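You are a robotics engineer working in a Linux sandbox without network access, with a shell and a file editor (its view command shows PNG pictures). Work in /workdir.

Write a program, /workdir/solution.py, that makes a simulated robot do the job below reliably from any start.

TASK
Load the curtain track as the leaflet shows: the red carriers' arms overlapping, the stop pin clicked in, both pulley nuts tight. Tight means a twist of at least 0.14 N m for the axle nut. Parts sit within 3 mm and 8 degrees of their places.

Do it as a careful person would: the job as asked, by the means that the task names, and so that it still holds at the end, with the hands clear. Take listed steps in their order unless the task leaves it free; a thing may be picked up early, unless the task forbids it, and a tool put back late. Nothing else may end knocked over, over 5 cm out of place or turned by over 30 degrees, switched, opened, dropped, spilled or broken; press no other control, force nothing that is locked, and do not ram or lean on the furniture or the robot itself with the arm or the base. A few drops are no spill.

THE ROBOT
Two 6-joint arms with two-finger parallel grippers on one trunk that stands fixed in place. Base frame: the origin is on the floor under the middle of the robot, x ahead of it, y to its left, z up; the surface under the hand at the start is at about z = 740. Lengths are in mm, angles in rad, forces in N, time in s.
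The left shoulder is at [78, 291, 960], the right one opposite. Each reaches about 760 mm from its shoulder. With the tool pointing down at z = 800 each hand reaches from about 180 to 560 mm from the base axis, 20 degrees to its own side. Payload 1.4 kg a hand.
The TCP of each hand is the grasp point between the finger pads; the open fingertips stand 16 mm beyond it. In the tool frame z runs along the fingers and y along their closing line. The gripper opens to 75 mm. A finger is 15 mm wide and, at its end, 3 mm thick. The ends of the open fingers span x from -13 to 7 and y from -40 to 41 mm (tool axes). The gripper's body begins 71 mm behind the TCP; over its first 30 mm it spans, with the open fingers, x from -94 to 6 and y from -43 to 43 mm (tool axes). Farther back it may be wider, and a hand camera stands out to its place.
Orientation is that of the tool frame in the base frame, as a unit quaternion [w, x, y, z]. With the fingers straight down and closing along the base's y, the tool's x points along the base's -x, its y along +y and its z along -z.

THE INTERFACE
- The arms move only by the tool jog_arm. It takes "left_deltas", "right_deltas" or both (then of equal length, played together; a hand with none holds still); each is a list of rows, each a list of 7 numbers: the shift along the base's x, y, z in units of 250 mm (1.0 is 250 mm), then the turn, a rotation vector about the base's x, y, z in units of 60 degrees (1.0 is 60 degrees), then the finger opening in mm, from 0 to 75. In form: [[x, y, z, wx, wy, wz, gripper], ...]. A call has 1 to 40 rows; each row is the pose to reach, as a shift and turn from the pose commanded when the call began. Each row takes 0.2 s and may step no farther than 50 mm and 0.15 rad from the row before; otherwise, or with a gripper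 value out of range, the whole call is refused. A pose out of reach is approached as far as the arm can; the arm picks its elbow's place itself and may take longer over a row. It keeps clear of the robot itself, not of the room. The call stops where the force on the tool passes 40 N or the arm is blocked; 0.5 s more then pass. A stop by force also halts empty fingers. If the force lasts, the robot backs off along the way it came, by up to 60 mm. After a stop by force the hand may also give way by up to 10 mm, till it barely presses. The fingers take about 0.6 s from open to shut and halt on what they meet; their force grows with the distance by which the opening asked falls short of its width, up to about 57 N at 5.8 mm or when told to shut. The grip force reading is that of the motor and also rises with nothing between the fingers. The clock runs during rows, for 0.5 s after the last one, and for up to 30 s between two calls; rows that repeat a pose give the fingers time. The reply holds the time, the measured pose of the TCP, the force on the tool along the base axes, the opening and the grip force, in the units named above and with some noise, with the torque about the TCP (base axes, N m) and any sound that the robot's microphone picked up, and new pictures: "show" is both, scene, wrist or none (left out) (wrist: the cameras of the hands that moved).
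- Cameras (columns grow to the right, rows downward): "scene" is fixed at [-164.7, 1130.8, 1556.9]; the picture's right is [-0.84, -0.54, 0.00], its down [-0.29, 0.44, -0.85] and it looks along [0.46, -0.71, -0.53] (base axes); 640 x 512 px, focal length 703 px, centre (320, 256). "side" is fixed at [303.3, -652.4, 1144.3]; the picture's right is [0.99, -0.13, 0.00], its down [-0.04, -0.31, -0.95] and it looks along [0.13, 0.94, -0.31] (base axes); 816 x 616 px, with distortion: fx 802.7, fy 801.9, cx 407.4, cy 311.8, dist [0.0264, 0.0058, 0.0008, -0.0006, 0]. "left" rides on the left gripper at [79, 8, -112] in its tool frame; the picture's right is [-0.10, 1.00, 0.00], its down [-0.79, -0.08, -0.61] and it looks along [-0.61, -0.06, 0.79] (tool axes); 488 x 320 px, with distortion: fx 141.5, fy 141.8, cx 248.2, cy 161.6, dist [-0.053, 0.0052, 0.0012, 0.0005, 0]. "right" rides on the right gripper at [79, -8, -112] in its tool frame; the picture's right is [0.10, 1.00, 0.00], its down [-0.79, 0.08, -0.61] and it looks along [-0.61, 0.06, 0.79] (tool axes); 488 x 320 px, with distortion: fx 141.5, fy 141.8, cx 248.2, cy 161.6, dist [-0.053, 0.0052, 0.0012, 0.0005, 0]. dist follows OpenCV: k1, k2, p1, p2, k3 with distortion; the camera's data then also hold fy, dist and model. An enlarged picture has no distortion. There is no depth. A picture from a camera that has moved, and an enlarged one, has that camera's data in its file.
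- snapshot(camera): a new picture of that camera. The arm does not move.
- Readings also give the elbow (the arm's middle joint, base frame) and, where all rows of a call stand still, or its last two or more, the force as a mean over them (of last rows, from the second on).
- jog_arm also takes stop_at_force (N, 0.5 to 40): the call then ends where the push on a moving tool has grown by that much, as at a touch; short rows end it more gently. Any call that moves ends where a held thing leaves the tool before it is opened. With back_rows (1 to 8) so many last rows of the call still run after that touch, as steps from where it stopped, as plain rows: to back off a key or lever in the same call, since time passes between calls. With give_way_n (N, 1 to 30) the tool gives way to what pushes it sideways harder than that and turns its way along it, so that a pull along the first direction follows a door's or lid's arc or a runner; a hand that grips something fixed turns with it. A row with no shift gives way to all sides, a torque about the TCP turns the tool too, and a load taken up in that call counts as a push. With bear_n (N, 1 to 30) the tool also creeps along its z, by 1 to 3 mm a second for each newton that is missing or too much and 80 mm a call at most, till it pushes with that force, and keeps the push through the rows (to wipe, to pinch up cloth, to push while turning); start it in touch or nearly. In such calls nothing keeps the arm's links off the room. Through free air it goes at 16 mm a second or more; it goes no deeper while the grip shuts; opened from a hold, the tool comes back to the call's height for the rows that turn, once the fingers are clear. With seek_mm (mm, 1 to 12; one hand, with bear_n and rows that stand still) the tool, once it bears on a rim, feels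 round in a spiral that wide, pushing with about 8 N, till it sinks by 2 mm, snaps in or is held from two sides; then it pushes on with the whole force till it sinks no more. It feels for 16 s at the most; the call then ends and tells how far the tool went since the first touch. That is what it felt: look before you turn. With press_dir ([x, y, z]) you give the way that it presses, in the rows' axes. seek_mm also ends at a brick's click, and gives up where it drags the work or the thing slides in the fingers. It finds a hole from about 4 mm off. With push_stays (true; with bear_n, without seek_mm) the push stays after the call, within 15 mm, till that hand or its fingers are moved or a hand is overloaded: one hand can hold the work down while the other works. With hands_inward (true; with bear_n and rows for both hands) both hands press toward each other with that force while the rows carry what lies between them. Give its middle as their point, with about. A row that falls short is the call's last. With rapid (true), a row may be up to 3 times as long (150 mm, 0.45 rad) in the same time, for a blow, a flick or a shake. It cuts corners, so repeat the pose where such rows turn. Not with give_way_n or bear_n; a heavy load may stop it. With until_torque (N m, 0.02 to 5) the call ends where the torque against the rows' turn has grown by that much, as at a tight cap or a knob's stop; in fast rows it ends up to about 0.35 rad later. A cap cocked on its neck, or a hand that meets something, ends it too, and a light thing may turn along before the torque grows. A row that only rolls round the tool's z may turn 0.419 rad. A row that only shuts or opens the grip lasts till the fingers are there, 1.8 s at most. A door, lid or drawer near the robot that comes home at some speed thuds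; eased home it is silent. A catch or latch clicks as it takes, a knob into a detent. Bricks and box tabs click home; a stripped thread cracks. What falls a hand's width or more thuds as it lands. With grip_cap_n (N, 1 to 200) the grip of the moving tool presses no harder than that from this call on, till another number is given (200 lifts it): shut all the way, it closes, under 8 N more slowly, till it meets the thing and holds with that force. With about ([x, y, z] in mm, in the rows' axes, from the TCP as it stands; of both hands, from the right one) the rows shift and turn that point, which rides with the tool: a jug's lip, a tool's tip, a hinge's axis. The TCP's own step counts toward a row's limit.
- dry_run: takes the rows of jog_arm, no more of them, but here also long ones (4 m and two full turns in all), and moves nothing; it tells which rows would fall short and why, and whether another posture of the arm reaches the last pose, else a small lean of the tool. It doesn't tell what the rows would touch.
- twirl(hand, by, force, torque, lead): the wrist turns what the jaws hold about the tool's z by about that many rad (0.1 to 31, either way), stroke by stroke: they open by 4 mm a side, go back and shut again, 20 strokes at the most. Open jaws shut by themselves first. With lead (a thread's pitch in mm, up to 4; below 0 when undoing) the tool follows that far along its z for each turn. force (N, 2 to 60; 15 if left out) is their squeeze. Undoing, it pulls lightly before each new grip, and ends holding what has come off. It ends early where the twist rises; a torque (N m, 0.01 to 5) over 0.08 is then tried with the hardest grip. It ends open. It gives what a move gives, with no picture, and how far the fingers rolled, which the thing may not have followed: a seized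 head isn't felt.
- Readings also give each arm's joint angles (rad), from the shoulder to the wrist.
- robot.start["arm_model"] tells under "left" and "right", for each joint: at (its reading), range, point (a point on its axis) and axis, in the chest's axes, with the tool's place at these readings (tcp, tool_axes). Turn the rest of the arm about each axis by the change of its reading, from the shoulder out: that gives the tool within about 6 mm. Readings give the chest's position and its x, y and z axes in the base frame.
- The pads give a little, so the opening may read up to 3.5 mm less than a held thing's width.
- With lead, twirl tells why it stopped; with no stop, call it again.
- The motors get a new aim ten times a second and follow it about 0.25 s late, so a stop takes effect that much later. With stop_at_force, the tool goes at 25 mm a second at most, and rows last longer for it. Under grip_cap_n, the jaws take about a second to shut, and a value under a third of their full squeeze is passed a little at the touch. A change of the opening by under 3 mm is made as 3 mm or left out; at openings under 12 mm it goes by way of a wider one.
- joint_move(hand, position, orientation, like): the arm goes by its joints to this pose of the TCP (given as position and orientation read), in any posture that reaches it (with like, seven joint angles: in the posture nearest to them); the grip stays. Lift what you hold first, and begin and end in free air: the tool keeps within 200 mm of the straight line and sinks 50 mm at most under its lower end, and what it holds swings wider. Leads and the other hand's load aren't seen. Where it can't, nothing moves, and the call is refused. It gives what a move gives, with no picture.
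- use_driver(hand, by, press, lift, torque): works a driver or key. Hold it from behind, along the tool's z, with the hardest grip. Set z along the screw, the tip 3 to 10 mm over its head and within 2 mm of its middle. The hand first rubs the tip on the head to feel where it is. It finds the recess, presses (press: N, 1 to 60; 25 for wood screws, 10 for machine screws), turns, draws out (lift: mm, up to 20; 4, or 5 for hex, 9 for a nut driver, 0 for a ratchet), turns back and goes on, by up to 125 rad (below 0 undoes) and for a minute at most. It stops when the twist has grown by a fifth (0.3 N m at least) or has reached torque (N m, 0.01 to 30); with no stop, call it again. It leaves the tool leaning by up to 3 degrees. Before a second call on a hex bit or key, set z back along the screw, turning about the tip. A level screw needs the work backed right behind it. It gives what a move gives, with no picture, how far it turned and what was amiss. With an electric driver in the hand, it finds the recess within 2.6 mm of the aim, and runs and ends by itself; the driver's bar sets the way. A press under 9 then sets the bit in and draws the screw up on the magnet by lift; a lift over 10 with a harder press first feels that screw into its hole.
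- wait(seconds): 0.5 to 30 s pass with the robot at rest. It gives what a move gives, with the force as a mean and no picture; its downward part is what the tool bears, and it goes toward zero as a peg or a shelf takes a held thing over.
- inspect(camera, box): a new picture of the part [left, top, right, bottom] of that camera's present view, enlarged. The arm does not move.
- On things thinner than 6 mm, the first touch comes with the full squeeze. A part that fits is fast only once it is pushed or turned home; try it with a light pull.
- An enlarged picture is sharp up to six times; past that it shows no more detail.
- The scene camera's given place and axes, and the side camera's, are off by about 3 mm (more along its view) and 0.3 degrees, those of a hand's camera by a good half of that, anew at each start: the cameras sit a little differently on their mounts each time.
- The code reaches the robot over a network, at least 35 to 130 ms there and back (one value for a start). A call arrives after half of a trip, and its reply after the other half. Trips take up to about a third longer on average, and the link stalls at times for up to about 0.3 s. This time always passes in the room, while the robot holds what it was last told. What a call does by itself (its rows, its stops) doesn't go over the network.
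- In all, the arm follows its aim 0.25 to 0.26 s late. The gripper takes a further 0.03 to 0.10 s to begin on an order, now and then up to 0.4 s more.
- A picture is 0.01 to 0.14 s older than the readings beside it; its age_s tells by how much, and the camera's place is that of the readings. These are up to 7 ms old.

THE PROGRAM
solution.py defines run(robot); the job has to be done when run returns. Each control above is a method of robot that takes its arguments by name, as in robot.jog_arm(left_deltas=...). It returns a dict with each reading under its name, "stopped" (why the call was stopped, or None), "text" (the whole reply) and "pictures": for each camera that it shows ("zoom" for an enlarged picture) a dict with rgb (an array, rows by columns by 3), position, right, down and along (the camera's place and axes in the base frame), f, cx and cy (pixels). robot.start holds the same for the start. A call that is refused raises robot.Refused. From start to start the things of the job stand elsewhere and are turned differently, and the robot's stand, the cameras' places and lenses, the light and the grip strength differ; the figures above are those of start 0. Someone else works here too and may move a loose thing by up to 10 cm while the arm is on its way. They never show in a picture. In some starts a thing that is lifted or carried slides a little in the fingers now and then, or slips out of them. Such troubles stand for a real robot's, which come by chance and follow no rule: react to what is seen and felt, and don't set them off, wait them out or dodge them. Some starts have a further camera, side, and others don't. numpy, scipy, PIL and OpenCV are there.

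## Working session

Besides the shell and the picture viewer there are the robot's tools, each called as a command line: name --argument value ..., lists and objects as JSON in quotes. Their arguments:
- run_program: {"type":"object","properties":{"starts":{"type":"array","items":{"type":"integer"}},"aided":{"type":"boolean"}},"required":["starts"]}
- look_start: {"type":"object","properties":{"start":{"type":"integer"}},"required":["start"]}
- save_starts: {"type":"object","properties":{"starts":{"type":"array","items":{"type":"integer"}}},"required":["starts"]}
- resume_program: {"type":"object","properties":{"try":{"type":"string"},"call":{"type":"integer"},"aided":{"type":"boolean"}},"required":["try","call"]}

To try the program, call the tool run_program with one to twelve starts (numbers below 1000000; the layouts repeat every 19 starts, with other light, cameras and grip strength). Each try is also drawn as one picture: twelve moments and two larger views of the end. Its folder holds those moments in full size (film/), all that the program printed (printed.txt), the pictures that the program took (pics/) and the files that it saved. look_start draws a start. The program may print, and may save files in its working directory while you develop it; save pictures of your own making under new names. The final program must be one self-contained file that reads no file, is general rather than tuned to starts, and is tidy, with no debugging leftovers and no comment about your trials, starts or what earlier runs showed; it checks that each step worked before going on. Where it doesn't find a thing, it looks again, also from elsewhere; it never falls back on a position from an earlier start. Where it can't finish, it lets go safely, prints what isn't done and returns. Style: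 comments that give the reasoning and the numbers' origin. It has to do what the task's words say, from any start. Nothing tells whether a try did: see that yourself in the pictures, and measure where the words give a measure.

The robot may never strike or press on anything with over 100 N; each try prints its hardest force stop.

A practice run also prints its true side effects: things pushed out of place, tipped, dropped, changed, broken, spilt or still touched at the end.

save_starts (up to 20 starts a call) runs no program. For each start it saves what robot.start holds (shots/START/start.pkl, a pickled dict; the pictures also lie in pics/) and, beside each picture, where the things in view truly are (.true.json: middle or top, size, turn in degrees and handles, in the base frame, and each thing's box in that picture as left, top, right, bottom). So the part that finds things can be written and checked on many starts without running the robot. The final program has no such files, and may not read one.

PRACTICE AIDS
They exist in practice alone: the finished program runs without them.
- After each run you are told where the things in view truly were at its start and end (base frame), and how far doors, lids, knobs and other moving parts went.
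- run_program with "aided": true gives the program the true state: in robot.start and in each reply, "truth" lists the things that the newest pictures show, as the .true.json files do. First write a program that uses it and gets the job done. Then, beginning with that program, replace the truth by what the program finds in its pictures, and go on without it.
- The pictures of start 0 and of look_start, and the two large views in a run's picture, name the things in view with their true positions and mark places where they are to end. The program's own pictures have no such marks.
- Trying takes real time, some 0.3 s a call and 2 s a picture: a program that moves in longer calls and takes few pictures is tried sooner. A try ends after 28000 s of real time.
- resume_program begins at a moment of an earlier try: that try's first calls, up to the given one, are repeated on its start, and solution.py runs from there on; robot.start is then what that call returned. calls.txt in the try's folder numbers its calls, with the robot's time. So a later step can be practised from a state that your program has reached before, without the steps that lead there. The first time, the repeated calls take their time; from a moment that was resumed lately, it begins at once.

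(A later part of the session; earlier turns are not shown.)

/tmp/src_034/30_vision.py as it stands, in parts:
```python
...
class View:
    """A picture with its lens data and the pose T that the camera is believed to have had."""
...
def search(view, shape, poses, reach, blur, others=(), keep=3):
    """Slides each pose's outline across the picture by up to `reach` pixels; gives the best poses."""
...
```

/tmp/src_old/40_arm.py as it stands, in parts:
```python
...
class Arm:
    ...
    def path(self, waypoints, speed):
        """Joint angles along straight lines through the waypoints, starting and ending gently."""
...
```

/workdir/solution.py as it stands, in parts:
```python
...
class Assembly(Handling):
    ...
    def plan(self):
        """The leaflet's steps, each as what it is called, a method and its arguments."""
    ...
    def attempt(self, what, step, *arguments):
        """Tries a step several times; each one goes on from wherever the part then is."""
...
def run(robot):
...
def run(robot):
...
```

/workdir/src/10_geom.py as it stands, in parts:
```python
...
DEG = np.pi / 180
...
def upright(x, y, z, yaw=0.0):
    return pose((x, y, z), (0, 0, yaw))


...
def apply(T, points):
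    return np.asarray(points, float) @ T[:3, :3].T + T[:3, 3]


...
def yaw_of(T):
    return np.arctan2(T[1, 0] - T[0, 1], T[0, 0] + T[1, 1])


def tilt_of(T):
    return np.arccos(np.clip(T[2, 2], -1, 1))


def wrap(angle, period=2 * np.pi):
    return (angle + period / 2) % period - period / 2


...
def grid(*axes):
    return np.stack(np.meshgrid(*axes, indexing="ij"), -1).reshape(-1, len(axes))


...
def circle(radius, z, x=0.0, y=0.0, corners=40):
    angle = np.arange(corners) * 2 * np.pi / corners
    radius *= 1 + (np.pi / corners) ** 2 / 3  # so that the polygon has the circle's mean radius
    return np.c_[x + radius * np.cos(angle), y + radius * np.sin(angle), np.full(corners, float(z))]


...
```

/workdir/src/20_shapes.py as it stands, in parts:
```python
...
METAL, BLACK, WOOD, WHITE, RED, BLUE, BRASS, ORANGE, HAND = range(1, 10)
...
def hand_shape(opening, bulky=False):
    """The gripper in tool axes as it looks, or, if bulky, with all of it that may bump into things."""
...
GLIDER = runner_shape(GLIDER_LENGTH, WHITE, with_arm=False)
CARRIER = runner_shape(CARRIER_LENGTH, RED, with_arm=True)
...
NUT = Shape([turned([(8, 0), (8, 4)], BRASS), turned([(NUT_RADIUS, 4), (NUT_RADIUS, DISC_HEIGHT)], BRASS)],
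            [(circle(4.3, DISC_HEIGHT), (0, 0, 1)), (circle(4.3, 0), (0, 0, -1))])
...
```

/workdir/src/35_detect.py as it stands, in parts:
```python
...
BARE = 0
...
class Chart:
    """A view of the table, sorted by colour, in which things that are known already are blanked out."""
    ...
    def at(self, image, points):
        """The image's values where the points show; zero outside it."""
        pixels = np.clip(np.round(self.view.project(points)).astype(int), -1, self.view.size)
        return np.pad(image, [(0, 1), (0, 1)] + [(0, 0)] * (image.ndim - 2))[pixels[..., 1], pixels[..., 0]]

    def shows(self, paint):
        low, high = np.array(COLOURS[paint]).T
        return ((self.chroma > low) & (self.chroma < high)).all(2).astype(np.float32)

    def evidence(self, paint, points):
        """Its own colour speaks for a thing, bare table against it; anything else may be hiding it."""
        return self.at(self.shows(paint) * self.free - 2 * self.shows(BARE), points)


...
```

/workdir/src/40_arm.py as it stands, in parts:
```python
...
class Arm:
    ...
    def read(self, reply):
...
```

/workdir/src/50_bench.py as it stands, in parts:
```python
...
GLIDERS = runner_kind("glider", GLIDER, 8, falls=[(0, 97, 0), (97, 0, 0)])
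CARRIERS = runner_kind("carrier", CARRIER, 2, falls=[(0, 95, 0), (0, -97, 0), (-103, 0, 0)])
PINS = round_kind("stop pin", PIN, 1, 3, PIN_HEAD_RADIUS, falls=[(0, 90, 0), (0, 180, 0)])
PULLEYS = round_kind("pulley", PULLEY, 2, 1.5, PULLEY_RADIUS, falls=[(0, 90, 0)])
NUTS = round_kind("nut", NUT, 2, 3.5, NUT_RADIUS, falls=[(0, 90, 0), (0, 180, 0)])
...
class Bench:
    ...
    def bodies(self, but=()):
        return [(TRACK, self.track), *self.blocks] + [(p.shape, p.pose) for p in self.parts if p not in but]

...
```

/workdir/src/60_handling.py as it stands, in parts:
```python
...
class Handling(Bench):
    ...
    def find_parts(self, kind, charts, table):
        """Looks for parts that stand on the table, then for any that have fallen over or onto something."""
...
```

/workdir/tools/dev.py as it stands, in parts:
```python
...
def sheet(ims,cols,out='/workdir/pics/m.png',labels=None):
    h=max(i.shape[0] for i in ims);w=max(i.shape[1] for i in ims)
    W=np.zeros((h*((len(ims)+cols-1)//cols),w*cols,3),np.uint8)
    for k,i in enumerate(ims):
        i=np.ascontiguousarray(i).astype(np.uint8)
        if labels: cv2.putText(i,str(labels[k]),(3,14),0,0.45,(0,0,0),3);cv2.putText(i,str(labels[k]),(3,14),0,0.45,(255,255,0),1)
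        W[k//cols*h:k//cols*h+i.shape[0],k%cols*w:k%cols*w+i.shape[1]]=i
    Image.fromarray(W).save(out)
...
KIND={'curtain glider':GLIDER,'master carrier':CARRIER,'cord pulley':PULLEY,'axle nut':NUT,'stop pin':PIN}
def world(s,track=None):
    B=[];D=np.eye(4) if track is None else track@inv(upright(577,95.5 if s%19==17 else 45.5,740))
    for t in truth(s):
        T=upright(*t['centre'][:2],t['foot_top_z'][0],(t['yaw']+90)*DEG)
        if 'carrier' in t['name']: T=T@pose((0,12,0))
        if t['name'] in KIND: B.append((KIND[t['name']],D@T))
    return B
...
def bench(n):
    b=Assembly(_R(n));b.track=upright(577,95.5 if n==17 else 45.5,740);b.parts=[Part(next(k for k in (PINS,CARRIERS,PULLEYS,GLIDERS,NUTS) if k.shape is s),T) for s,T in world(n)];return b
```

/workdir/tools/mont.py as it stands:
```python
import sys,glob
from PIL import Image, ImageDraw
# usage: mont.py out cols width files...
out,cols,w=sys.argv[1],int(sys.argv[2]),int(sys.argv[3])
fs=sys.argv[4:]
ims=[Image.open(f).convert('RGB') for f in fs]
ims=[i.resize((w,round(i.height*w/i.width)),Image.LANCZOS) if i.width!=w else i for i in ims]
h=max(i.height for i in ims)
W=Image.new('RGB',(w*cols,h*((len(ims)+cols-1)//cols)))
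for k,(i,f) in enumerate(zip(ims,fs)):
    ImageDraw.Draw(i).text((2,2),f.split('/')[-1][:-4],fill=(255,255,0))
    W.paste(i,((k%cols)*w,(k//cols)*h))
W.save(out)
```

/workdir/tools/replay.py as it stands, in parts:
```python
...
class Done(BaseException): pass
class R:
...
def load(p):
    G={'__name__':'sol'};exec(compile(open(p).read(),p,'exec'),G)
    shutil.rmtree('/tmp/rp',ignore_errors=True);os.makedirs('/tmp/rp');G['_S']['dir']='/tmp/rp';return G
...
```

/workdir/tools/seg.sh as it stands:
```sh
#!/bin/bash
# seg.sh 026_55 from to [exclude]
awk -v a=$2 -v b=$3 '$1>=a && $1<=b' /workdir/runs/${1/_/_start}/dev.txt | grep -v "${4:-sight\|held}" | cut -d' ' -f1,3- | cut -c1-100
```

View /workdir/pics/m.png

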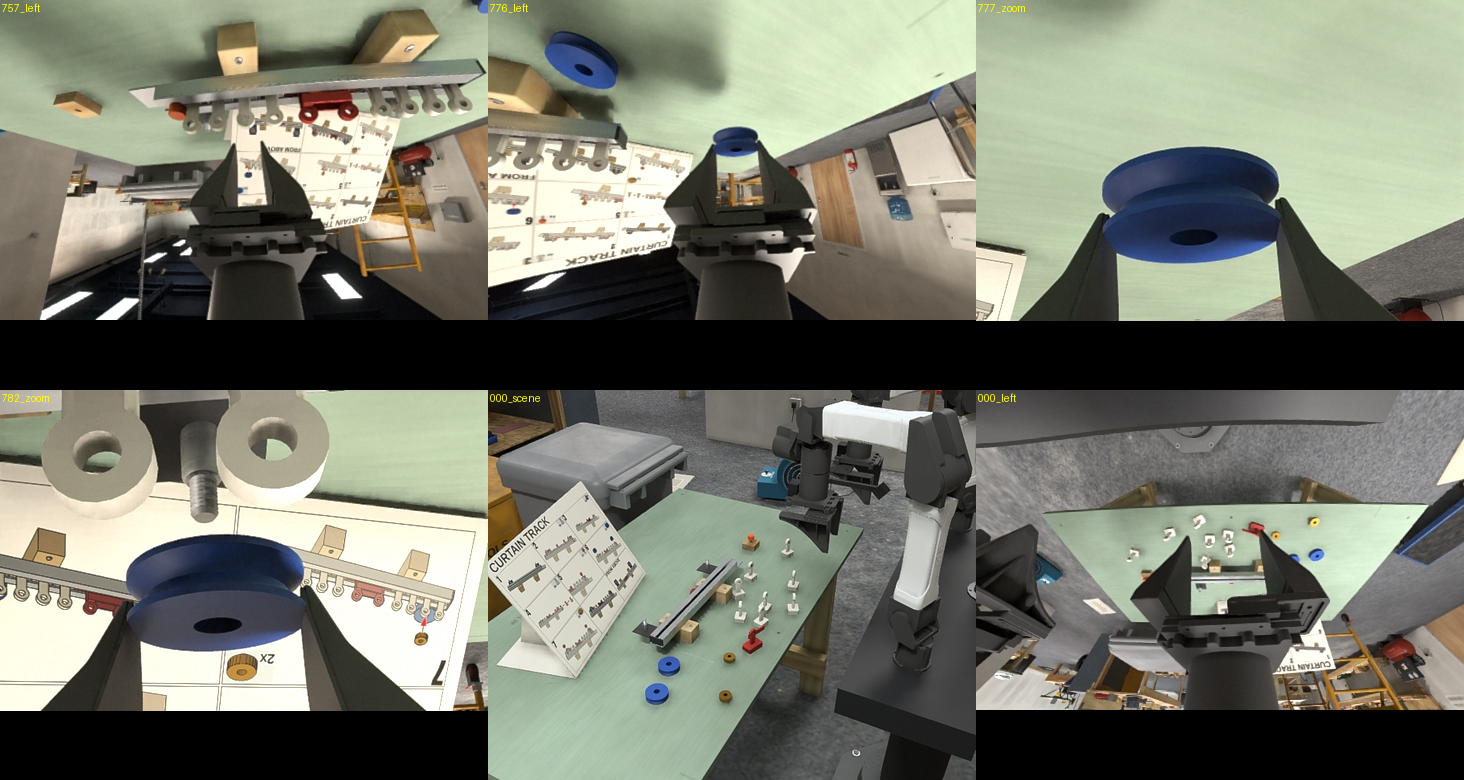

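save_starts --starts '[28,47,66,85,104,123,142,161,180,199,103,122,141,106,125,144,110,129,102,121]'

```text
shots/28: start.pkl, pics/000_scene.true.json, pics/000_right.true.json, pics/000_left.true.json, pics/000_side.true.json
shots/47: start.pkl, pics/000_scene.true.json, pics/000_right.true.json, pics/000_left.true.json, pics/000_side.true.json
shots/66: start.pkl, pics/000_scene.true.json, pics/000_right.true.json, pics/000_left.true.json, pics/000_side.true.json
shots/85: start.pkl, pics/000_scene.true.json, pics/000_right.true.json, pics/000_left.true.json, pics/000_side.true.json
shots/104: start.pkl, pics/000_scene.true.json, pics/000_right.true.json, pics/000_left.true.json, pics/000_side.true.json
shots/123: start.pkl, pics/000_scene.true.json, pics/000_right.true.json, pics/000_left.true.json, pics/000_side.true.json
shots/142: start.pkl, pics/000_scene.true.json, pics/000_right.true.json, pics/000_left.true.json, pics/000_side.true.json
shots/161: start.pkl, pics/000_scene.true.json, pics/000_right.true.json, pics/000_left.true.json, pics/000_side.true.json
shots/180: start.pkl, pics/000_scene.true.json, pics/000_right.true.json, pics/000_left.true.json, pics/000_side.true.json
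shots/199: start.pkl, pics/000_scene.true.json, pics/000_right.true.json, pics/000_left.true.json, pics/000_side.true.json
shots/103: start.pkl, pics/000_scene.true.json, pics/000_right.true.json, pics/000_left.true.json, pics/000_side.true.json
shots/122: start.pkl, pics/000_scene.true.json, pics/000_right.true.json, pics/000_left.true.json, pics/000_side.true.json
shots/141: start.pkl, pics/000_scene.true.json, pics/000_right.true.json, pics/000_left.true.json, pics/000_side.true.json
shots/106: start.pkl, pics/000_scene.true.json, pics/000_right.true.json, pics/000_left.true.json, pics/000_side.true.json
shots/125: start.pkl, pics/000_scene.true.json, pics/000_right.true.json, pics/000_left.true.json, pics/000_side.true.json
shots/144: start.pkl, pics/000_scene.true.json, pics/000_right.true.json, pics/000_left.true.json, pics/000_side.true.json
shots/110: start.pkl, pics/000_scene.true.json, pics/000_right.true.json, pics/000_left.true.json, pics/000_side.true.json
shots/129: start.pkl, pics/000_scene.true.json, pics/000_right.true.json, pics/000_left.true.json, pics/000_side.true.json
shots/102: start.pkl, pics/000_scene.true.json, pics/000_right.true.json, pics/000_left.true.json, pics/000_side.true.json
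shots/121: start.pkl, pics/000_scene.true.json, pics/000_right.true.json, pics/000_left.true.json, pics/000_side.true.json
```

```bash
cd /workdir && head -c 900 shots/9/pics/*scene.true.json
```

```text
{"time_s": 0.0, "things": [{"name": "curtain glider", "centre": [474.0, 198.0, 767.0], "size": [30.0, 26.0, 54.0], "yaw": -73.0, "tilt": 0, "foot_top_z": [740.0, 794.0], "box": [328, 286, 346, 314]}, {"name": "curtain glider", "centre": [523.0, 113.0, 767.0], "size": [30.0, 26.0, 54.0], "yaw": -125.0, "tilt": 0, "foot_top_z": [740.0, 794.0], "box": [329, 240, 348, 267]}, {"name": "curtain glider", "centre": [371.0, 110.0, 767.0], "size": [30.0, 26.0, 54.0], "yaw": -63.0, "tilt": 0, "foot_top_z": [740.0, 794.0], "box": [406, 275, 422, 302]}, {"name": "curtain glider", "centre": [486.0, -136.0, 767.0], "size": [30.0, 26.0, 54.0], "yaw": -109.0, "tilt": 0, "foot_top_z": [740.0, 794.0], "box": [407, 161, 423, 187]}, {"name": "master carrier", "centre": [398.0, 269.0, 767.0], "size": [68.0, 26.0, 54.0], "yaw": -110.0, "tilt": 0, "foot_top_z": [740.0, 794.0], "box": [334, 333, 369, 375]}, {"na
```

```bash
cd /workdir && cat > tools/moved.py <<'EOF'
import json,glob,os,sys,numpy as np
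def things(s):
    out={}
    for f in glob.glob('/workdir/shots/%d/pics/*.true.json'%s):
        for t in json.load(open(f))['things']:
            if 'centre' in t: out[(t['name'],tuple(t['centre']))]=t
    return list(out.values())
if __name__=='__main__':
  for s in sorted(int(x) for x in os.listdir('/workdir/shots')):
    if s<int(sys.argv[1]): continue
    A,B=things(s%19),things(s)
    d=lambda A,B:[(t['name'].split()[-1],t['centre'][:2],t['yaw']) for t in A if min([np.linalg.norm(np.subtract(t['centre'],u['centre'])) for u in B if u['name']==t['name']]+[99])>4]
    print(s,s%19,len(B),d(A,B),'->',d(B,A))
EOF
python tools/moved.py 19; python - <<'EOF'
import sys;sys.path.insert(0,'/workdir/tools')
from moved import *
for s in range(19): print(s,len(things(s)),[(t['name'].split()[-1],t['centre'][:2]) for t in things(s) if t['centre'][0]>560 and 'pin' not in t['name']])
EOF
```

```text
28 9 15 [] -> []
47 9 15 [] -> []
66 9 15 [] -> []
85 9 15 [] -> []
102 7 15 [] -> []
103 8 15 [] -> []
104 9 15 [] -> []
106 11 15 [('leaflet', [753.0, 203.0], -91.0)] -> []
110 15 15 [] -> []
121 7 15 [] -> []
122 8 15 [] -> []
123 9 15 [] -> []
125 11 16 [] -> []
129 15 15 [] -> []
141 8 15 [] -> []
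142 9 15 [] -> []
144 11 15 [('leaflet', [753.0, 203.0], -91.0)] -> []
161 9 15 [] -> []
180 9 15 [] -> []
199 9 15 [] -> []
0 15 [('glider', [597.0, 22.0])]
1 15 []
2 15 [('glider', [564.0, -76.0]), ('pulley', [565.0, 433.0])]
3 15 [('pulley', [572.0, 436.0])]
4 15 [('pulley', [617.0, 415.0])]
5 15 [('glider', [588.0, -47.0]), ('pulley', [581.0, 515.0])]
6 15 []
7 15 [('glider', [564.0, -60.0])]
8 15 [('glider', [602.0, 13.0]), ('pulley', [574.0, 472.0])]
9 15 [('carrier', [605.0, 215.0])]
10 15 [('pulley', [571.0, 485.0])]
11 16 [('glider', [604.0, -4.0]), ('pulley', [583.0, 554.0]), ('leaflet', [753.0, 203.0])]
12 15 []
13 15 [('pulley', [593.0, 538.0])]
14 15 [('pulley', [595.0, 479.0])]
15 15 []
16 15 [('glider', [571.0, -72.0])]
17 16 [('glider', [572.0, 0.0]), ('leaflet', [751.0, 212.0])]
18 15 [('pulley', [606.0, 534.0])]
```

```bash
cd /workdir && for d in runs/0*_start{9,28,47,66,85}; do [ -f $d/dev.txt ] && (echo $d; grep "spot 5\|TAKE.*carrier" $d/dev.txt | head -6 | cut -c1-110); done; cat tools/replay.py | head -60; ls runs/035_start104/pics | grep png | head -24 | tr '\n' ' '; ls runs/035_start102/pics | grep png | awk -F_ '$1>=800 && $1<=832' | tr '\n' ' '
```

```text
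runs/010_start28
runs/019_start47
26 45s spot 5 [397.5 273.8 739.6] -19.53 3.85 0.79 
26 45s spot 5 [599.0 198.0 740.1] 172.73 0.55 0.71 
333 344s TAKE left carrier [397.5 273.8 740.0] -19.53 5.70 16.00 6.00 
389 399s TAKE left carrier [599.0 198.0 740.0] 172.73 -1.30 16.00 -0.23 
runs/020_start47
26 46s spot 5 [397.5 273.9 739.5] -19.54 3.88 0.80 
26 46s spot 5 [598.7 195.1 740.2] 172.50 0.68 0.55 
320 331s TAKE left carrier [397.5 273.9 740.0] -19.54 5.70 16.00 6.00 
374 384s TAKE left carrier [598.7 195.1 740.0] 172.50 -1.65 16.00 -0.58 
394 414s TAKE left carrier [491.4 205.8 740.0] -179.74 5.75 16.00 6.00 
405 425s TAKE left carrier [491.0 205.7 739.8] -179.76 5.75 16.00 6.00 
runs/028_start66
28 45s spot 5 [406.4 285.4 739.4] -19.74 3.82 0.83 
28 45s spot 5 [608.7 208.4 740.0] 178.73 0.55 0.65 
257 268s TAKE left carrier [406.4 285.4 740.0] -19.74 5.65 16.00 6.00 
315 320s TAKE left carrier [608.7 208.4 740.0] 178.73 0.47 16.00 1.64 
335 347s TAKE left carrier [502.8 216.8 740.0] -179.86 5.78 16.00 6.00 
runs/034_start66
28 44s spot 5 [406.5 285.3 739.0] -19.71 0.00 0.00 3.83 0.82 
28 44s spot 5 [607.8 208.4 740.0] 172.60 0.00 0.01 0.60 0.71 
"""replay.py runs/NNN_startS [program]: runs the program against that try's recorded replies; output in /tmp/rp"""
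import sys,pickle,glob,os,shutil,numpy as np
from PIL import Image
class Done(BaseException): pass
class R:
    class Refused(Exception): pass
    def __init__(s,d):
        s.L=pickle.load(open(d+'/log.pkl','rb'));s.start=s.L[0][2];s.i=0
        s.pics=sorted((f for f in glob.glob(d+'/pics/*.png') if int(os.path.basename(f).split('_')[0])>0),key=lambda f:int(os.path.basename(f).split('_')[0]))
        n=sum(len(l[2].get('pictures',{})) for l in s.L[1:] if not isinstance(l[2],str));s.pics=s.pics[len(s.pics)-n:]
    def __getattr__(s,n):
        def call(**k):
            s.i+=1
            if s.i>=len(s.L) or s.L[s.i][0]!=n: raise Done(f'diverged at {s.i}: {n}')
            r=s.L[s.i][2]
            if isinstance(r,str): raise s.Refused(r)
            for c,p in r.get('pictures',{}).items(): p['rgb']=np.array(Image.open(s.pics.pop(0)).convert('RGB'))
            return r
        return call
def load(p):
    G={'__name__':'sol'};exec(compile(open(p).read(),p,'exec'),G)
    shutil.rmtree('/tmp/rp',ignore_errors=True);os.makedirs('/tmp/rp');G['_S']['dir']='/tmp/rp';return G
if __name__=='__main__':
    d=sys.argv[1];G=load(sys.argv[2] if len(sys.argv)>2 else '/workdir/solution.py')
    try: G['run'](R(d))
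    except Done as e: print(e)
000_left.png 000_right.png 000_scene.png 000_side.png 006_scene.png 011_zoom.png 012_right.png 013_zoom.png 016_right.png 017_zoom.png 021_zoom.png 022_left.png 023_zoom.png 026_left.png 027_zoom.png 029_left.png 030_zoom.png 033_left.png 034_zoom.png 037_left.png 038_zoom.png 041_left.png 042_zoom.png 047_left.png 803_left.png 804_zoom.png 810_right.png 811_zoom.png 813_right.png 814_zoom.png 817_left.png 818_zoom.png 820_left.png 821_zoom.png 824_left.png 825_zoom.png 827_left.png 828_zoom.png 
```

```bash
cd /workdir && python tools/mont.py pics/m.png 3 488 runs/035_start104/pics/{017,023,030}_zoom.png runs/035_start102/pics/{818,825,828}_zoom.png
```

```text
(no output)
```

View /workdir/pics/m.png

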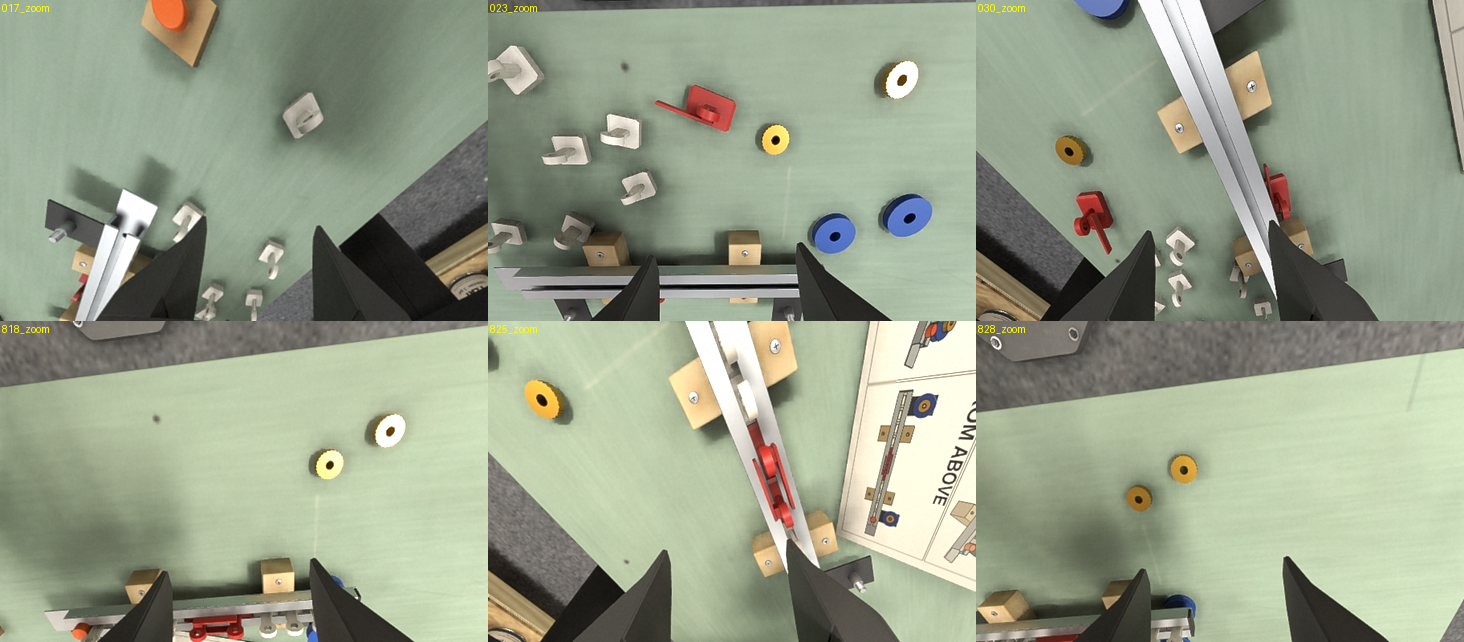

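```bash
cd /workdir && python - <<'EOF'
import glob,re,numpy as np
paint={'glider':4,'carrier':5,'pulley':6,'nut':7,'pin':8}
seen=set()
for f in sorted(glob.glob('runs/0*/dev.txt')):
    r=int(f[5:8])
    if r<17 or 30<=r<=34: continue
    L=open(f).read().splitlines();n=sum('STEP' in l for l in L)
    if n>12: seen.add(f.split('start')[1][:-8])
    for i,l in enumerate(L):
        if 'TAKE' in l: last=l;ti=i
        if 'STEP' in l: st=l
        if 'no longer' in l:
            k=l.split(' is no')[0].split()[-1];a=np.array(re.search(r'\[(.*?)\]',last).group(1).split(),float)
            nx=[x for x in L[i:i+60] if ' spot %d'%paint[k] in x and float(x.split()[-1])>.5]
            b=np.array(re.search(r'\[(.*?)\]',nx[0]).group(1).split(),float) if nx else a*np.nan
            print(f[5:-8],l.split()[1],st.split('STEP')[1],k,a[:2],(b-a)[:2].round(),np.linalg.norm((b-a)[:2]).round())
print(len(seen),seen)
EOF
```

```text
020_start45 775s  insert pin  pin [503.6  52. ] [nan nan] nan
026_start49 1160s  axle nut 2  nut [361.9 381.7] [ 11. -92.] 93.0
028_start72 1192s  axle nut 2  nut [371.6 342.9] [ 45. -66.] 79.0
029_start58 810s  axle nut 1  nut [419.2 455. ] [ 66. -24.] 70.0
029_start78 752s  pulley 2  pulley [489.5 413.9] [28. 65.] 71.0
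035_start102 819s  pulley 2  pulley [519.9 395.1] [nan nan] nan
35 {'103', '101', '107', '72', '75', '80', '106', '89', '102', '73', '109', '66', '78', '65', '63', '58', '71', '105', '57', '83', '51', '62', '42', '50', '88', '108', '87', '40', '60', '55', '100', '111', '93', '49', '67'}
```

```bash
cd /workdir && for s in 105 108 109; do n=$(grep FAILURE runs/035_start$s/dev.txt | head -1 | cut -d' ' -f1); echo "== $s $n"; [ $s = 109 ] && a=45 || a=10; tools/seg.sh 035_$s $((n-a)) $((n+12)) "sight\|held\|aim"; done; grep "spot 7" runs/035_start108/dev.txt | awk '$NF>0.45'| cut -c1-90
```

```text
== 105 1107
1099 AT [51.6 39.0 66.6] [0.2 -0.1] -34.68 
1100   move 9 [-0.1 2.1 -2.0] [-1.5 1.4 3.8] 
1102 AT [52.3 39.5 62.4] [-0.0 -0.1] -53.88 
1103   fingers 38.00 37.80 
1104   move 3 [-0.1 0.4 -4.9] [0.6 0.8 -0.7] 
1105   move 3 [0.8 0.8 3.3] [-3.4 0.7 -0.5] 
1107 part [0.2 -0.7 -0.6 0.1 -0.6 0.0] 0.86 149 #453
1107 FAILURE the left arm cannot follow its path 
1110   move 2 [-3.9 -0.3 -6.0] [-0.6 1.0 -0.2] 
1112 part [0.1 0.1 0.5 0.0 0.1 -0.0] 0.89 155 #455
1113   move 10 [0.8 -7.9 6.1] [0.6 -1.3 -0.1] 
1115 part [-0.1 0.4 1.0 -0.3 -0.1 -0.0] 0.91 172 #457
1116   move 3 [-2.5 -1.3 -1.2] [1.8 -0.7 0.4] 
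1118 part [0.3 0.0 -1.2 0.1 1.0 0.0] 0.77 91 #459
== 108 1036
1026   move 3 [-0.5 -0.1 -1.0] [-2.3 -1.6 5.1] 
1027   move 3 [-0.7 0.3 -0.6] [1.7 0.0 3.0] 
1028   move 3 [-0.8 0.2 -1.4] [-1.6 -1.0 3.0] 
1029   move 3 [-1.0 0.3 -1.4] [0.3 0.6 1.4] 
1029 STROKE [1.0 2.0 4.0 5.0 11.0 19.0 22.0 27.0 28.0] 55.59 
1030   fingers 38.00 38.30 
1030 STEP axle nut 2 
1032 TAKE left nut [392.1 506.8 754.1] 68.32 3.19 16.00 6.00 
1033   move 4 [1.4 0.1 0.5] [1.3 0.2 -0.8] 
1034   move 14 [-1.3 -0.9 -3.5] [0.3 0.2 1.4] 
1036 part [0.1 -0.6 0.3 -1.6 3.1 1.6] 0.81 127 #428
1036 FAILURE the nut is the other way up 
1038 TAKE left nut [392.9 506.7 740.4] 5.20 5.93 16.00 6.00 
1039   move 4 [2.7 2.3 2.4] [-0.2 0.5 -0.8] 
1040   move 9 [-3.1 -0.0 -1.7] [0.7 0.6 1.4] 
1042 part [0.2 -0.1 0.3 0.0 0.0 1.8] 0.85 112 #430
1043   move 2 [-2.8 -0.5 -1.5] [-1.4 0.6 0.5] 
1044   move 4 [-2.1 -1.3 -1.8] [0.2 0.3 0.2] 
1046 part [-0.2 -0.6 0.7 0.0 0.2 2.4] 0.75 186 #432
== 109 696
651   fingers 0 18.50 
652   move 6 [1.8 0.7 -1.6] [1.0 -1.1 -1.8] 
654 AT [22.0 -175.6 71.8] [1.4 -1.0] -0.50 
655   move 3 [0.5 -0.2 -0.3] [-0.5 0.7 -0.6] 
656   move 11 [-0.3 -1.8 -0.4] [0.5 0.0 0.8] 
658 AT [3.1 14.4 69.4] [0.5 0.6] 54.46 
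659   move 3 [-0.4 -2.0 -6.7] [3.2 1.5 0.3] 
663 AT [0.1 15.7 62.7] [0.0 -0.3] 54.79 
664   move 3 [1.1 0.1 3.3] [1.2 0.3 0.2] 
667 AT [2.2 17.3 58.4] [0.3 -0.3] 54.78 
677 AT [2.8 19.1 58.2] [0.0 -0.7] 55.08 
687 AT [1.3 19.0 58.1] [0.7 -0.6] 54.62 
688   move 4 [4.3 2.7 10.8] [-0.2 0.0 1.6] 
690 AT [5.1 21.1 58.2] [-0.9 -0.7] 55.14 
691   move 4 [6.6 3.0 10.6] [-0.2 -1.3 3.6] 
693 AT [5.8 21.6 58.2] [-1.7 -1.1] 55.25 
694   move 4 [6.1 2.7 10.3] [-2.0 -1.4 4.0] 
696 AT [5.8 21.6 58.2] [-2.0 -1.1] 55.23 
696 FAILURE the pin did not pass the slot 
699   fingers 0 18.50 
701 AT [5.5 21.5 58.1] [-1.9 -1.1] 55.22 
702   move 4 [-0.2 -0.4 -4.4] [-1.3 -0.6 -1.9] 
703   move 5 [-1.1 1.2 1.4] [-0.3 -0.1 -0.2] 
705 AT [-0.6 16.8 74.6] [-0.2 -0.2] 55.11 
706   move 4 [-1.5 1.1 1.4] [0.2 -0.8 -0.4] 
29 59s spot 7 [419.2 386.9 738.9] 1.61 0.00 0.00 2.50 0.85 
29 59s spot 7 [615.7 -150.0 740.0] 0.24 0.00 0.01 0.94 0.48 
29 59s spot 7 [604.5 -146.1 752.6] 179.14 90.00 93.24 2.81 0.46 
29 59s spot 7 [604.3 -145.4 753.0] 179.25 90.00 92.43 2.56 0.47 
29 59s spot 7 [617.5 -132.4 753.2] 89.65 90.00 85.61 2.50 0.53 
29 59s spot 7 [646.2 524.6 753.4] -54.62 90.00 90.70 2.00 0.47 
29 59s spot 7 [668.7 465.9 753.0] 170.18 90.00 93.40 2.00 0.46 
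29 59s spot 7 [669.4 455.1 753.0] -42.12 90.00 90.35 1.81 0.50 
29 59s spot 7 [673.1 442.7 753.4] -57.17 90.00 90.28 1.56 0.55 
29 59s spot 7 [651.1 514.1 753.3] 104.21 90.00 91.58 1.38 0.47 
29 59s spot 7 [613.7 -145.7 752.8] -94.77 90.00 88.77 1.25 0.55 
29 59s spot 7 [327.0 207.3 753.0] 0.76 90.00 94.63 1.19 0.47 
29 59s spot 7 [658.5 533.7 753.0] -58.55 90.00 95.65 1.12 0.57 
29 59s spot 7 [392.1 506.8 754.1] 68.32 180.00 176.76 0.94 0.59 
```

```bash
cd /workdir && cat tools/fake.py | cut -c1-220; cat tools/dev.py | cut -c1-200; python tools/mont.py pics/m.png 2 488 $(ls runs/035_start108/pics/0[0-4][0-9]_zoom.png | sed -n '5p;8p')
```

```text
"""a kinematic stand-in for the robot with perfect sight: catches slips of the pen, reach and planning trouble
fake.py layout [seed]  (seed scatters the parts by up to 10 cm)"""
import sys;sys.path.insert(0,'/workdir/tools')
import dev,time,traceback
from dev import *
Rot=Rotation
class F:
    class Refused(Exception): pass
    def __init__(s,n):
        s.start=pickle.load(open(f'/workdir/shots/{n}/start.pkl','rb'));s.A={h:Arm(s,h) for h in('left','right')};s.r=dict(s.start,pictures={},text='click',stopped=None);s.t=0;s.n=0;s.worst=[]
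    def joint_move(s,**k): return dict(s.r)
    def wait(s,**k): return dict(s.r)
    def jog_arm(s,**k):
        s.n+=1
        for h,a in s.A.items():
            rows=k.get(h+'_deltas')
            if rows is None: continue
            P=a.command;s.t+=.6+.2*len(rows);b=s.job;held=b.held_by(getattr(b,h))
            for r in rows:
                T=pose(turn=np.array(r[3:6])*np.pi/3)@a.command;T[:3,3]=a.command[:3,3]+250*np.array(r[:3])
                assert np.linalg.norm(T[:3,3]-P[:3,3])<50 and np.linalg.norm(turn_of(inv(P)@T))<.15,(T[:3,3]-P[:3,3],turn_of(inv(P)@T));P=T
                a.q,ok=a.chain.solve(T,a.q);assert ok
                op=r[6]
                near=[p for p in b.parts if np.linalg.norm(apply(T@p.in_hand if p.holder else p.T,(0,0,p.kind.grip_z))-apply(T,(1,0,9)))<10]
                g=getattr(s,'taking',None)
                if g and (g[0].holder or np.linalg.norm((g[0].T@g[1].T-T)[:3,3])<8): near=[g[0]];op=max(op,g[1].width-.8)
                elif near: op=max(op,near[0].kind.width-.8)
                if CHECK:
                    c=clearance(hand_shape(round(op),True),T,b.bodies(but=near),4)
                    if held and held.place is None: c=min(c,clearance(held.shape,T@held.in_hand,b.bodies(but=[held])[1:],4))
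                    if c<2: s.worst.append((s.what,round(float(c),1)))
            a.command=T;x=Rot.from_matrix(T[:3,:3]).as_quat()
            s.r.update({h+'_position':T[:3,3].tolist(),h+'_orientation':[x[3],*x[:3]],h+'_joint angles':np.insert(a.q,2,0).tolist(),h+'_opening':op,h+'_wrist_torque':[0,0,.4]})
        return dict(s.r)
    def snapshot(s,camera): return dict(text='',pictures={camera:s.start['pictures'][camera]})
    def inspect(s,camera,box): return dict(text='',pictures={'zoom':s.start['pictures'][camera]})
CHECK=os.environ.get('CHECK')
Arm.FRICTION=Arm.FRICTION*0;Arm.bearing=lambda s,q,d:0*q
for n in('sight_track','sight_part','measure_mount'): setattr(Bench,n,lambda *a,**k:True)
Bench.look=lambda s,p:s.place_of(p)
def _sp(s,arm,p,d,r):
    if p.kind is NUTS and p.place: p.T=above(p.T,-1)
    if p.kind is PINS and p.place: p.T=s.on_track(0,PIN_HOLE_Y,PIN_HOME_Z)
    return True
Bench.sight_part=_sp
Bench.find_track=lambda s:None
Handling.survey=lambda s,*a:None
_po=Handling.set_down
def po(s,part,*a): print('   pass_on',part.kind.name,part.T[:2,3],round(yaw_of(part.T)/DEG),end=' ');_po(s,part,*a);print('->',part.T[:2,3])
Handling.set_down=po
_tk=Handling.take
def tk(s,part,arm,g): s.robot.taking=(part,g);_tk(s,part,arm,g)
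Handling.take=tk
_dr=Handling.drag
def dr(s,part): print('   drag',part.T[:2,3],end=' ');_dr(s,part);print('->',part.T[:2,3])
Handling.drag=dr
def go(n,change=None):
    r=F(n);b=r.job=Assembly(r);b0=bench(n);b.track,b.parts=b0.track,b0.parts;t=time.time()
    if change: change(b)
    todo=b.plan();r.what=''
    while todo:
        r.what=todo[0][0]
        if not b.attempt(*todo[0]): break
        todo.pop(0)
    for a in b.arms: b.leave(a)
    print(n,'left:',[x[0] for x in todo[:1]],'sim %.0f calls %d cpu %.0f'%(r.t,r.n,time.time()-t),{k:min(v for a,v in r.worst if a==k) for k,_ in r.worst},flush=True)
if __name__=='__main__':
    for n in (map(int,sys.argv[1:]) if sys.argv[1:] else range(19)): go(n)
import glob,json,pickle,sys,os
_src=''.join(open(f).read() for f in sorted(glob.glob('/workdir/src/[0-8]*.py')))
open('/tmp/lib_%d.py'%os.getpid(),'w').write(_src)
exec(compile(_src,'/tmp/lib_%d.py'%os.getpid(),'exec'))
from PIL import Image
np.set_printoptions(precision=2,suppress=True,linewidth=200)
def loadpic(f):
    c=json.load(open(f[:-4]+'.json'));c['rgb']=np.array(Image.open(f).convert('RGB'));return View(c)
def draw(view,bodies,others=(),k=2,col=(255,0,255)):
    im=cv2.resize(view.rgb.astype(np.uint8),None,fx=k,fy=k,interpolation=cv2.INTER_CUBIC)
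    for i,(s,T) in enumerate(bodies):
        o=Outline(view,s,T,list(others)+[b for j,b in enumerate(bodies) if j!=i],spacing=7/k)
        for p in o.pixels: cv2.circle(im,tuple(int(x) for x in np.round(((p+.5)*k-.5)*16)),14,col,-1,cv2.LINE_AA,4)
    return im
def sheet(ims,cols,out='/workdir/pics/m.png',labels=None):
    h=max(i.shape[0] for i in ims);w=max(i.shape[1] for i in ims)
    W=np.zeros((h*((len(ims)+cols-1)//cols),w*cols,3),np.uint8)
    for k,i in enumerate(ims):
        i=np.ascontiguousarray(i).astype(np.uint8)
        if labels: cv2.putText(i,str(labels[k]),(3,14),0,0.45,(0,0,0),3);cv2.putText(i,str(labels[k]),(3,14),0,0.45,(255,255,0),1)
        W[k//cols*h:k//cols*h+i.shape[0],k%cols*w:k%cols*w+i.shape[1]]=i
    Image.fromarray(W).save(out)
def truth(s):
    T={}
    for f in glob.glob(f'/workdir/shots/{s%19}/pics/*.true.json'):
        for t in json.load(open(f))['things']: T[(t['name'],tuple(t['centre']))]=t
    return list(T.values())
def note(*a,**k): pass
KIND={'curtain glider':GLIDER,'master carrier':CARRIER,'cord pulley':PULLEY,'axle nut':NUT,'stop pin':PIN}
def world(s,track=None):
    B=[];D=np.eye(4) if track is None else track@inv(upright(577,95.5 if s%19==17 else 45.5,740))
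    for t in truth(s):
        T=upright(*t['centre'][:2],t['foot_top_z'][0],(t['yaw']+90)*DEG)
        if 'carrier' in t['name']: T=T@pose((0,12,0))
        if t['name'] in KIND: B.append((KIND[t['name']],D@T))
    return B
def survey(d):
    track,out=pickle.load(open(d+'/survey.pkl','rb'));R=[]
    for vs,hs in out:
        V=[]
        for x in vs:
            v=View.__new__(View);v.__dict__.update(x);v.rgb=v.rgb.astype(np.float32);v.hands=[(hand_shape(75),h) for h in hs];V.append(v)
        R.append(V)
    return track,R
class _R:
    def __init__(s,n): s.start=pickle.load(open(f'/workdir/shots/{n}/start.pkl','rb'))
def bench(n):
    b=Assembly(_R(n));b.track=upright(577,95.5 if n==17 else 45.5,740);b.parts=[Part(next(k for k in (PINS,CARRIERS,PULLEYS,GLIDERS,NUTS) if k.shape is s),T) for s,T in world(n)];return b
```

View /workdir/pics/m.png

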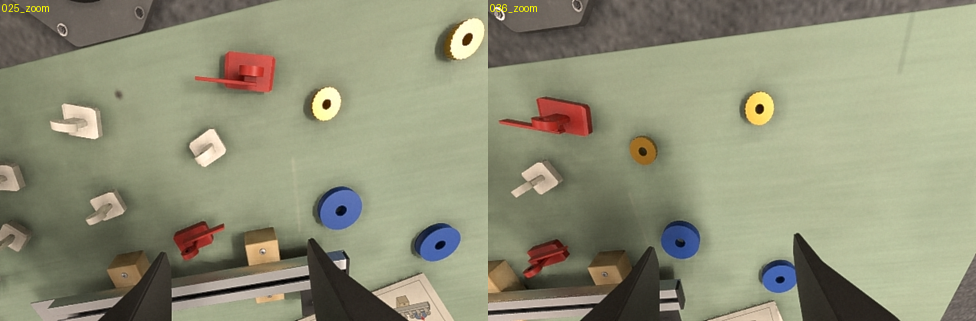

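```bash
cd /workdir && export OMP_NUM_THREADS=1 && mkdir -p /tmp/sv && cat > tools/grab.py <<'EOF'
"""grab.py run...: replays each try with its own program up to the first survey's charts and keeps the views"""
import sys,os;sys.path.insert(0,'/workdir/tools')
from replay import *
for d in sys.argv[1:]:
    out='/tmp/sv/%s.pkl'%os.path.basename(d)
    if os.path.exists(out): continue
    G={'__name__':'sol'};exec(compile(open(d+'/solution.py').read(),'s','exec'),G);G['note']=lambda *a,**k:None
    V=[];ci=G['Chart'].__init__
    def init(s,view,spots,known,hands): V.append((dict(view.__dict__,rgb=view.rgb.astype(np.uint8)),[h[1] for h in hands]))
    G['Chart'].__init__=init
    def fp(s,*a): pickle.dump((s.track,V),open(out,'wb'));raise Done('ok')
    G['Handling'].find_parts=fp
    try:
        j=G['Assembly'](R(d))
        for st in j.plan()[:2]: j.attempt(*st)
    except Done as e: print(d,e,end='; ')
    except Exception as e: print(d,repr(e)[:80])
EOF
(python tools/grab.py runs/035_start10? runs/035_start111 runs/034_* > /tmp/o1 2>&1 & python tools/grab.py runs/029_* runs/028_* > /tmp/o2 2>&1; wait); cat /tmp/o1 /tmp/o2 | cut -c1-600
```

```text
runs/035_start100 ok; runs/035_start101 ok; runs/035_start102 ok; runs/035_start103 ok; runs/035_start104 ok; runs/035_start105 ok; runs/035_start106 ok; runs/035_start107 ok; runs/035_start108 ok; runs/035_start109 ok; runs/035_start111 ok; runs/034_start57 ok; runs/034_start62 ok; runs/034_start65 ok; runs/034_start66 ok; runs/034_start67 ok; runs/034_start71 ok; runs/029_start58 AttributeError("'Chart' object has no attribute 'chroma'")
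runs/029_start72 AttributeError("'Chart' object has no attribute 'chroma'")
runs/029_start75 AttributeError("'Chart' object has no attribute 'chroma'")
runs/029_start78 AttributeError("'Chart' object has no attribute 'chroma'")
runs/029_start80 AttributeError("'Chart' object has no attribute 'chroma'")
runs/029_start83 AttributeError("'Chart' object has no attribute 'chroma'")
runs/029_start87 AttributeError("'Chart' object has no attribute 'chroma'")
runs/029_start88 AttributeError("'Chart' object has no attribute 'chroma'")
runs/029_start89 AttributeError("'Chart' object has no attribute 'chroma'")
runs/029_start93 AttributeError("'Chart' object has no attribute 'chroma'")
runs/028_start57 AttributeError("'Chart' object has no attribute 'chroma'")
runs/028_start58 AttributeError("'Chart' object has no attribute 'chroma'")
runs/028_start60 AttributeError("'Chart' object has no attribute 'chroma'")
runs/028_start62 AttributeError("'Chart' object has no attribute 'chroma'")
runs/028_start63 AttributeError("'Chart' object has no attribute 'chroma'")
runs/028_start65 AttributeError("'Chart' object has no attribute 'chroma'")
runs/028_start66 AttributeError("'Chart' object has no attribute 'chroma'")
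runs/028_start67 AttributeError("'Chart' object has no attribute 'chroma'")
runs/028_start71 AttributeError("'Chart' object has no attribute 'chroma'")
runs/028_start72 AttributeError("'Chart' object has no attribute 'chroma'")
runs/028_start73 AttributeError("'Chart' object has no attribute 'chroma'")
runs/028_start75 AttributeError("'Chart' object has no attribute 'chroma'")
```

```bash
cd /workdir && export OMP_NUM_THREADS=1 && sed -i "s/    G\['Handling'\].find_parts=fp/    G['Handling'].find_parts=fp;G['spot']=lambda *a,**k:fp(j)/" tools/grab.py && (python tools/grab.py runs/029_* runs/026_* > /tmp/o1 2>&1 & python tools/grab.py runs/028_start{60,63,73} > /tmp/o2 2>&1; wait); ls /tmp/sv | wc -l; cat > tools/det.py <<'EOF'
"""det.py [names]: the detector on the kept first surveys, against the truth"""
import sys;sys.path.insert(0,'/workdir/tools')
import dev,time
from dev import *
def load(name):
    s=int(name.split('start')[1]);track,V=pickle.load(open('/tmp/sv/%s.pkl'%name,'rb'));b=bench(s%19);b.track=track;b.parts=[]
    table=apply(track,grid(np.arange(-260,90,4),np.arange(-300,620,4),[0]));C=[]
    for x,hs in V:
        v=View.__new__(View);v.__dict__.update(x);v.rgb=v.rgb.astype(np.float32);C.append(Chart(v,table,b.bodies(),[(hand_shape(75),h) for h in hs]))
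    return s,b,C,table
if __name__=='__main__':
  for name in sys.argv[1:]:
    s,b,C,table=load(name);W=world(s,b.track);N=[];t=time.time()
    dev.note=lambda *a,**k:N.append(a)
    for k in (PINS,CARRIERS,PULLEYS,GLIDERS,NUTS): b.find_parts(k,C,table,*[False][:b.find_parts.__code__.co_argcount-4])
    ok=lambda sh,T:any(sh is a and np.linalg.norm((T-U)[:3,3])<7 and tilt_of(T)<.3 and (sh not in(GLIDER,CARRIER) or abs(wrap(yaw_of(T)-yaw_of(U),np.pi*(1+(sh is CARRIER))))<.25) for a,U in W)
    P={sh.solids[-1].paint:sh for sh in KIND.values()}
    good=[(round(n[-1],2),n[1]) for n in N if n[4]==0 and ok(P[n[1]],upright(*n[2],n[3]*DEG))]
    bad=[(round(n[-1],2),n[1],int(n[4])) for n in N if not(n[4]==0 and ok(P[n[1]],upright(*n[2],n[3]*DEG)))]
    f=lambda L:' '.join('/'.join('%g'%x for x in g) for g in L)
    print(name,s%19,len(b.parts),'wrong',[(p.kind.name,p.T[:2,3].round()) for p in b.parts if not ok(p.shape,p.T)],'good',f(sorted(good)[:2]),'bad',f(sorted(bad)[::-1][:2]),'%.0fs'%(time.time()-t),flush=True)
EOF
L=($(ls /tmp/sv | sed 's/.pkl//')); n=${#L[@]}; (python tools/det.py ${L[@]:0:n/2} > /tmp/o1 2>&1 & python tools/det.py ${L[@]:n/2} > /tmp/o2 2>&1; wait); cat /tmp/o1 /tmp/o2 | cut -c1-150
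```

```text
36
026_start40 2 15 wrong [] good 0.72/4 0.76/4 bad 0.43/4/0 0.41/4/0 7s
026_start42 4 15 wrong [] good 0.66/8 0.68/4 bad  3s
026_start49 11 15 wrong [] good 0.7/4 0.76/8 bad 0.37/4/0 0.34/7/0 8s
026_start50 12 15 wrong [] good 0.63/4 0.68/7 bad 0.35/7/0 0.32/7/0 6s
026_start51 13 15 wrong [] good 0.75/8 0.8/4 bad 0.36/7/0 0.3/7/0 8s
026_start55 17 15 wrong [] good 0.55/4 0.59/4 bad 0.44/8/0 0.44/4/97 102s
028_start60 3 15 wrong [('stop pin', array([ 653., -143.]))] good 0.58/8 0.63/4 bad 0.68/8/90 0.41/8/90 4s
028_start63 6 15 wrong [] good 0.69/4 0.72/8 bad 0.37/7/0 0.36/4/0 4s
028_start73 16 15 wrong [] good 0.74/8 0.79/4 bad 0.31/7/0 0.31/7/0 3s
029_start58 1 15 wrong [] good 0.62/4 0.68/4 bad 0.37/4/97 0.36/4/97 19s
029_start72 15 15 wrong [] good 0.56/7 0.67/5 bad 0.44/7/0 0.43/7/90 15s
029_start75 18 15 wrong [] good 0.64/8 0.66/4 bad  3s
029_start78 2 15 wrong [] good 0.71/4 0.71/8 bad 0.37/4/0 0.37/4/0 5s
029_start80 4 15 wrong [('stop pin', array([ 666., -143.]))] good 0.62/8 0.63/4 bad 0.67/8/90 0.52/8/90 5s
029_start83 7 15 wrong [] good 0.63/8 0.69/4 bad 0.28/7/0 0.27/7/0 4s
029_start87 11 15 wrong [] good 0.67/4 0.67/8 bad 0.32/4/0 0.31/7/0 5s
029_start88 12 15 wrong [] good 0.7/4 0.71/4 bad 0.35/7/0 0.31/7/0 3s
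029_start89 13 15 wrong [] good 0.75/5 0.75/8 bad 0.36/7/0 0.28/7/0 4s
029_start93 17 15 wrong [] good 0.46/8 0.53/4 bad 0.47/4/0 0.46/4/97 123s
034_start57 0 15 wrong [] good 0.69/4 0.71/4 bad 0.36/7/0 0.36/7/0 6s
034_start62 5 15 wrong [] good 0.7/4 0.73/4 bad 0.31/7/0 0.28/7/0 3s
034_start65 8 15 wrong [] good 0.64/8 0.69/4 bad 0.3/4/0 0.28/4/0 5s
034_start66 9 15 wrong [] good 0.6/4 0.65/4 bad 0.36/7/0 0.32/7/0 29s
034_start67 10 15 wrong [] good 0.75/4 0.8/4 bad 0.35/7/0 0.34/7/0 3s
034_start71 14 15 wrong [] good 0.75/8 0.77/4 bad 0.28/8/0 3s
035_start100 5 15 wrong [] good 0.68/8 0.72/4 bad 0.35/7/0 0.32/7/0 3s
035_start101 6 15 wrong [] good 0.73/4 0.74/7 bad 0.37/7/0 0.34/7/0 4s
035_start102 7 15 wrong [('nut', array([ 623., -117.]))] good 0.56/4 0.66/4 bad 0.54/7/90 0.53/7/180 40s
035_start103 8 15 wrong [] good 0.62/4 0.64/8 bad 0.44/4/0 0.44/4/0 5s
035_start104 9 15 wrong [('carrier', array([607., 197.]))] good 0.59/4 0.73/4 bad 0.54/5/0 0.31/7/0 20s
035_start105 10 15 wrong [] good 0.72/5 0.74/5 bad 0.37/7/0 0.35/7/0 3s
035_start106 11 15 wrong [] good 0.68/4 0.7/4 bad 0.36/7/0 0.35/4/0 5s
035_start107 12 15 wrong [] good 0.62/4 0.66/5 bad 0.34/7/0 0.34/4/97 10s
035_start108 13 15 wrong [('nut', array([392., 507.]))] good 0.74/4 0.76/4 bad 0.59/7/180 0.57/7/90 15s
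035_start109 14 15 wrong [] good 0.65/8 0.67/4 bad 0.27/8/0 3s
035_start111 16 15 wrong [] good 0.66/7 0.69/8 bad 0.3/7/0 0.3/7/0 3s
```

```bash
cd /workdir && export OMP_NUM_THREADS=1 && cat > /tmp/d1.py <<'EOF'
import sys;sys.path.insert(0,'/workdir/tools')
from det import *
ims=[]
for name in('035_start108','035_start102','029_start72'):
    s,b,C,table=load(name)
    for sh,T in world(s,b.track):
        if sh is NUT:
            P=apply(T,circle(9,13,corners=8));ring=apply(T,circle(30,0,corners=12))
            print(name,T[:2,3],[(i,c.at(c.chroma,P).mean(0).round(2).tolist(),c.evidence(BRASS,P).mean(),c.at(c.shows(BARE),ring).mean().round(2)) for i,c in enumerate(C) if c.at(c.free,P).any()])
    for c in C[2],C[5]:
        im=c.view.rgb.copy();im[c.shows(BARE)>0]*=(.5,.5,1);im[c.shows(BRASS)>0]=(255,0,0);ims.append(im)
sheet(ims[::2]+ims[1::2],3)
EOF
python /tmp/d1.py | sed 's/np.float..//g; s/\([0-9]\.[0-9][0-9]\)[0-9]*/\1/g'
```

```text
035_start108 [419.73 386.4 ] [(2, [0.02, -0.10], (-0.75), (1.0)), (4, [0.36, -0.80], (1.0), (1.0)), (5, [0.38, -0.77], (1.0), (1.0))]
035_start108 [393.24 506.29] [(2, [0.02, 0.01], (-1.5), (0.67)), (5, [0.15, -0.55], (1.0), (1.0))]
035_start102 [434.66 376.35] [(2, [0.10, -0.46], (1.0), (1.0)), (3, [0.07, -0.34], (1.0), (1.0)), (4, [0.34, -0.80], (1.0), (1.0)), (5, [0.37, -0.75], (1.0), (1.0))]
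035_start102 [410.38 430.22] [(2, [0.07, 0.17], (0.0), (1.0)), (4, [0.12, -0.30], (0.37), (0.5)), (5, [0.37, -0.76], (1.0), (1.0))]
029_start72 [371.35 342.77] [(2, [0.27, -0.66], (1.0), (1.0)), (3, [0.09, 0.11], (1.0), (0.67)), (4, [0.37, -0.74], (1.0), (1.0)), (5, [0.34, -0.77], (1.0), (1.0))]
029_start72 [403.29 541.95] [(2, [0.07, 0.0], (0.87), (0.67)), (5, [0.10, -0.23], (1.0), (1.0))]
```

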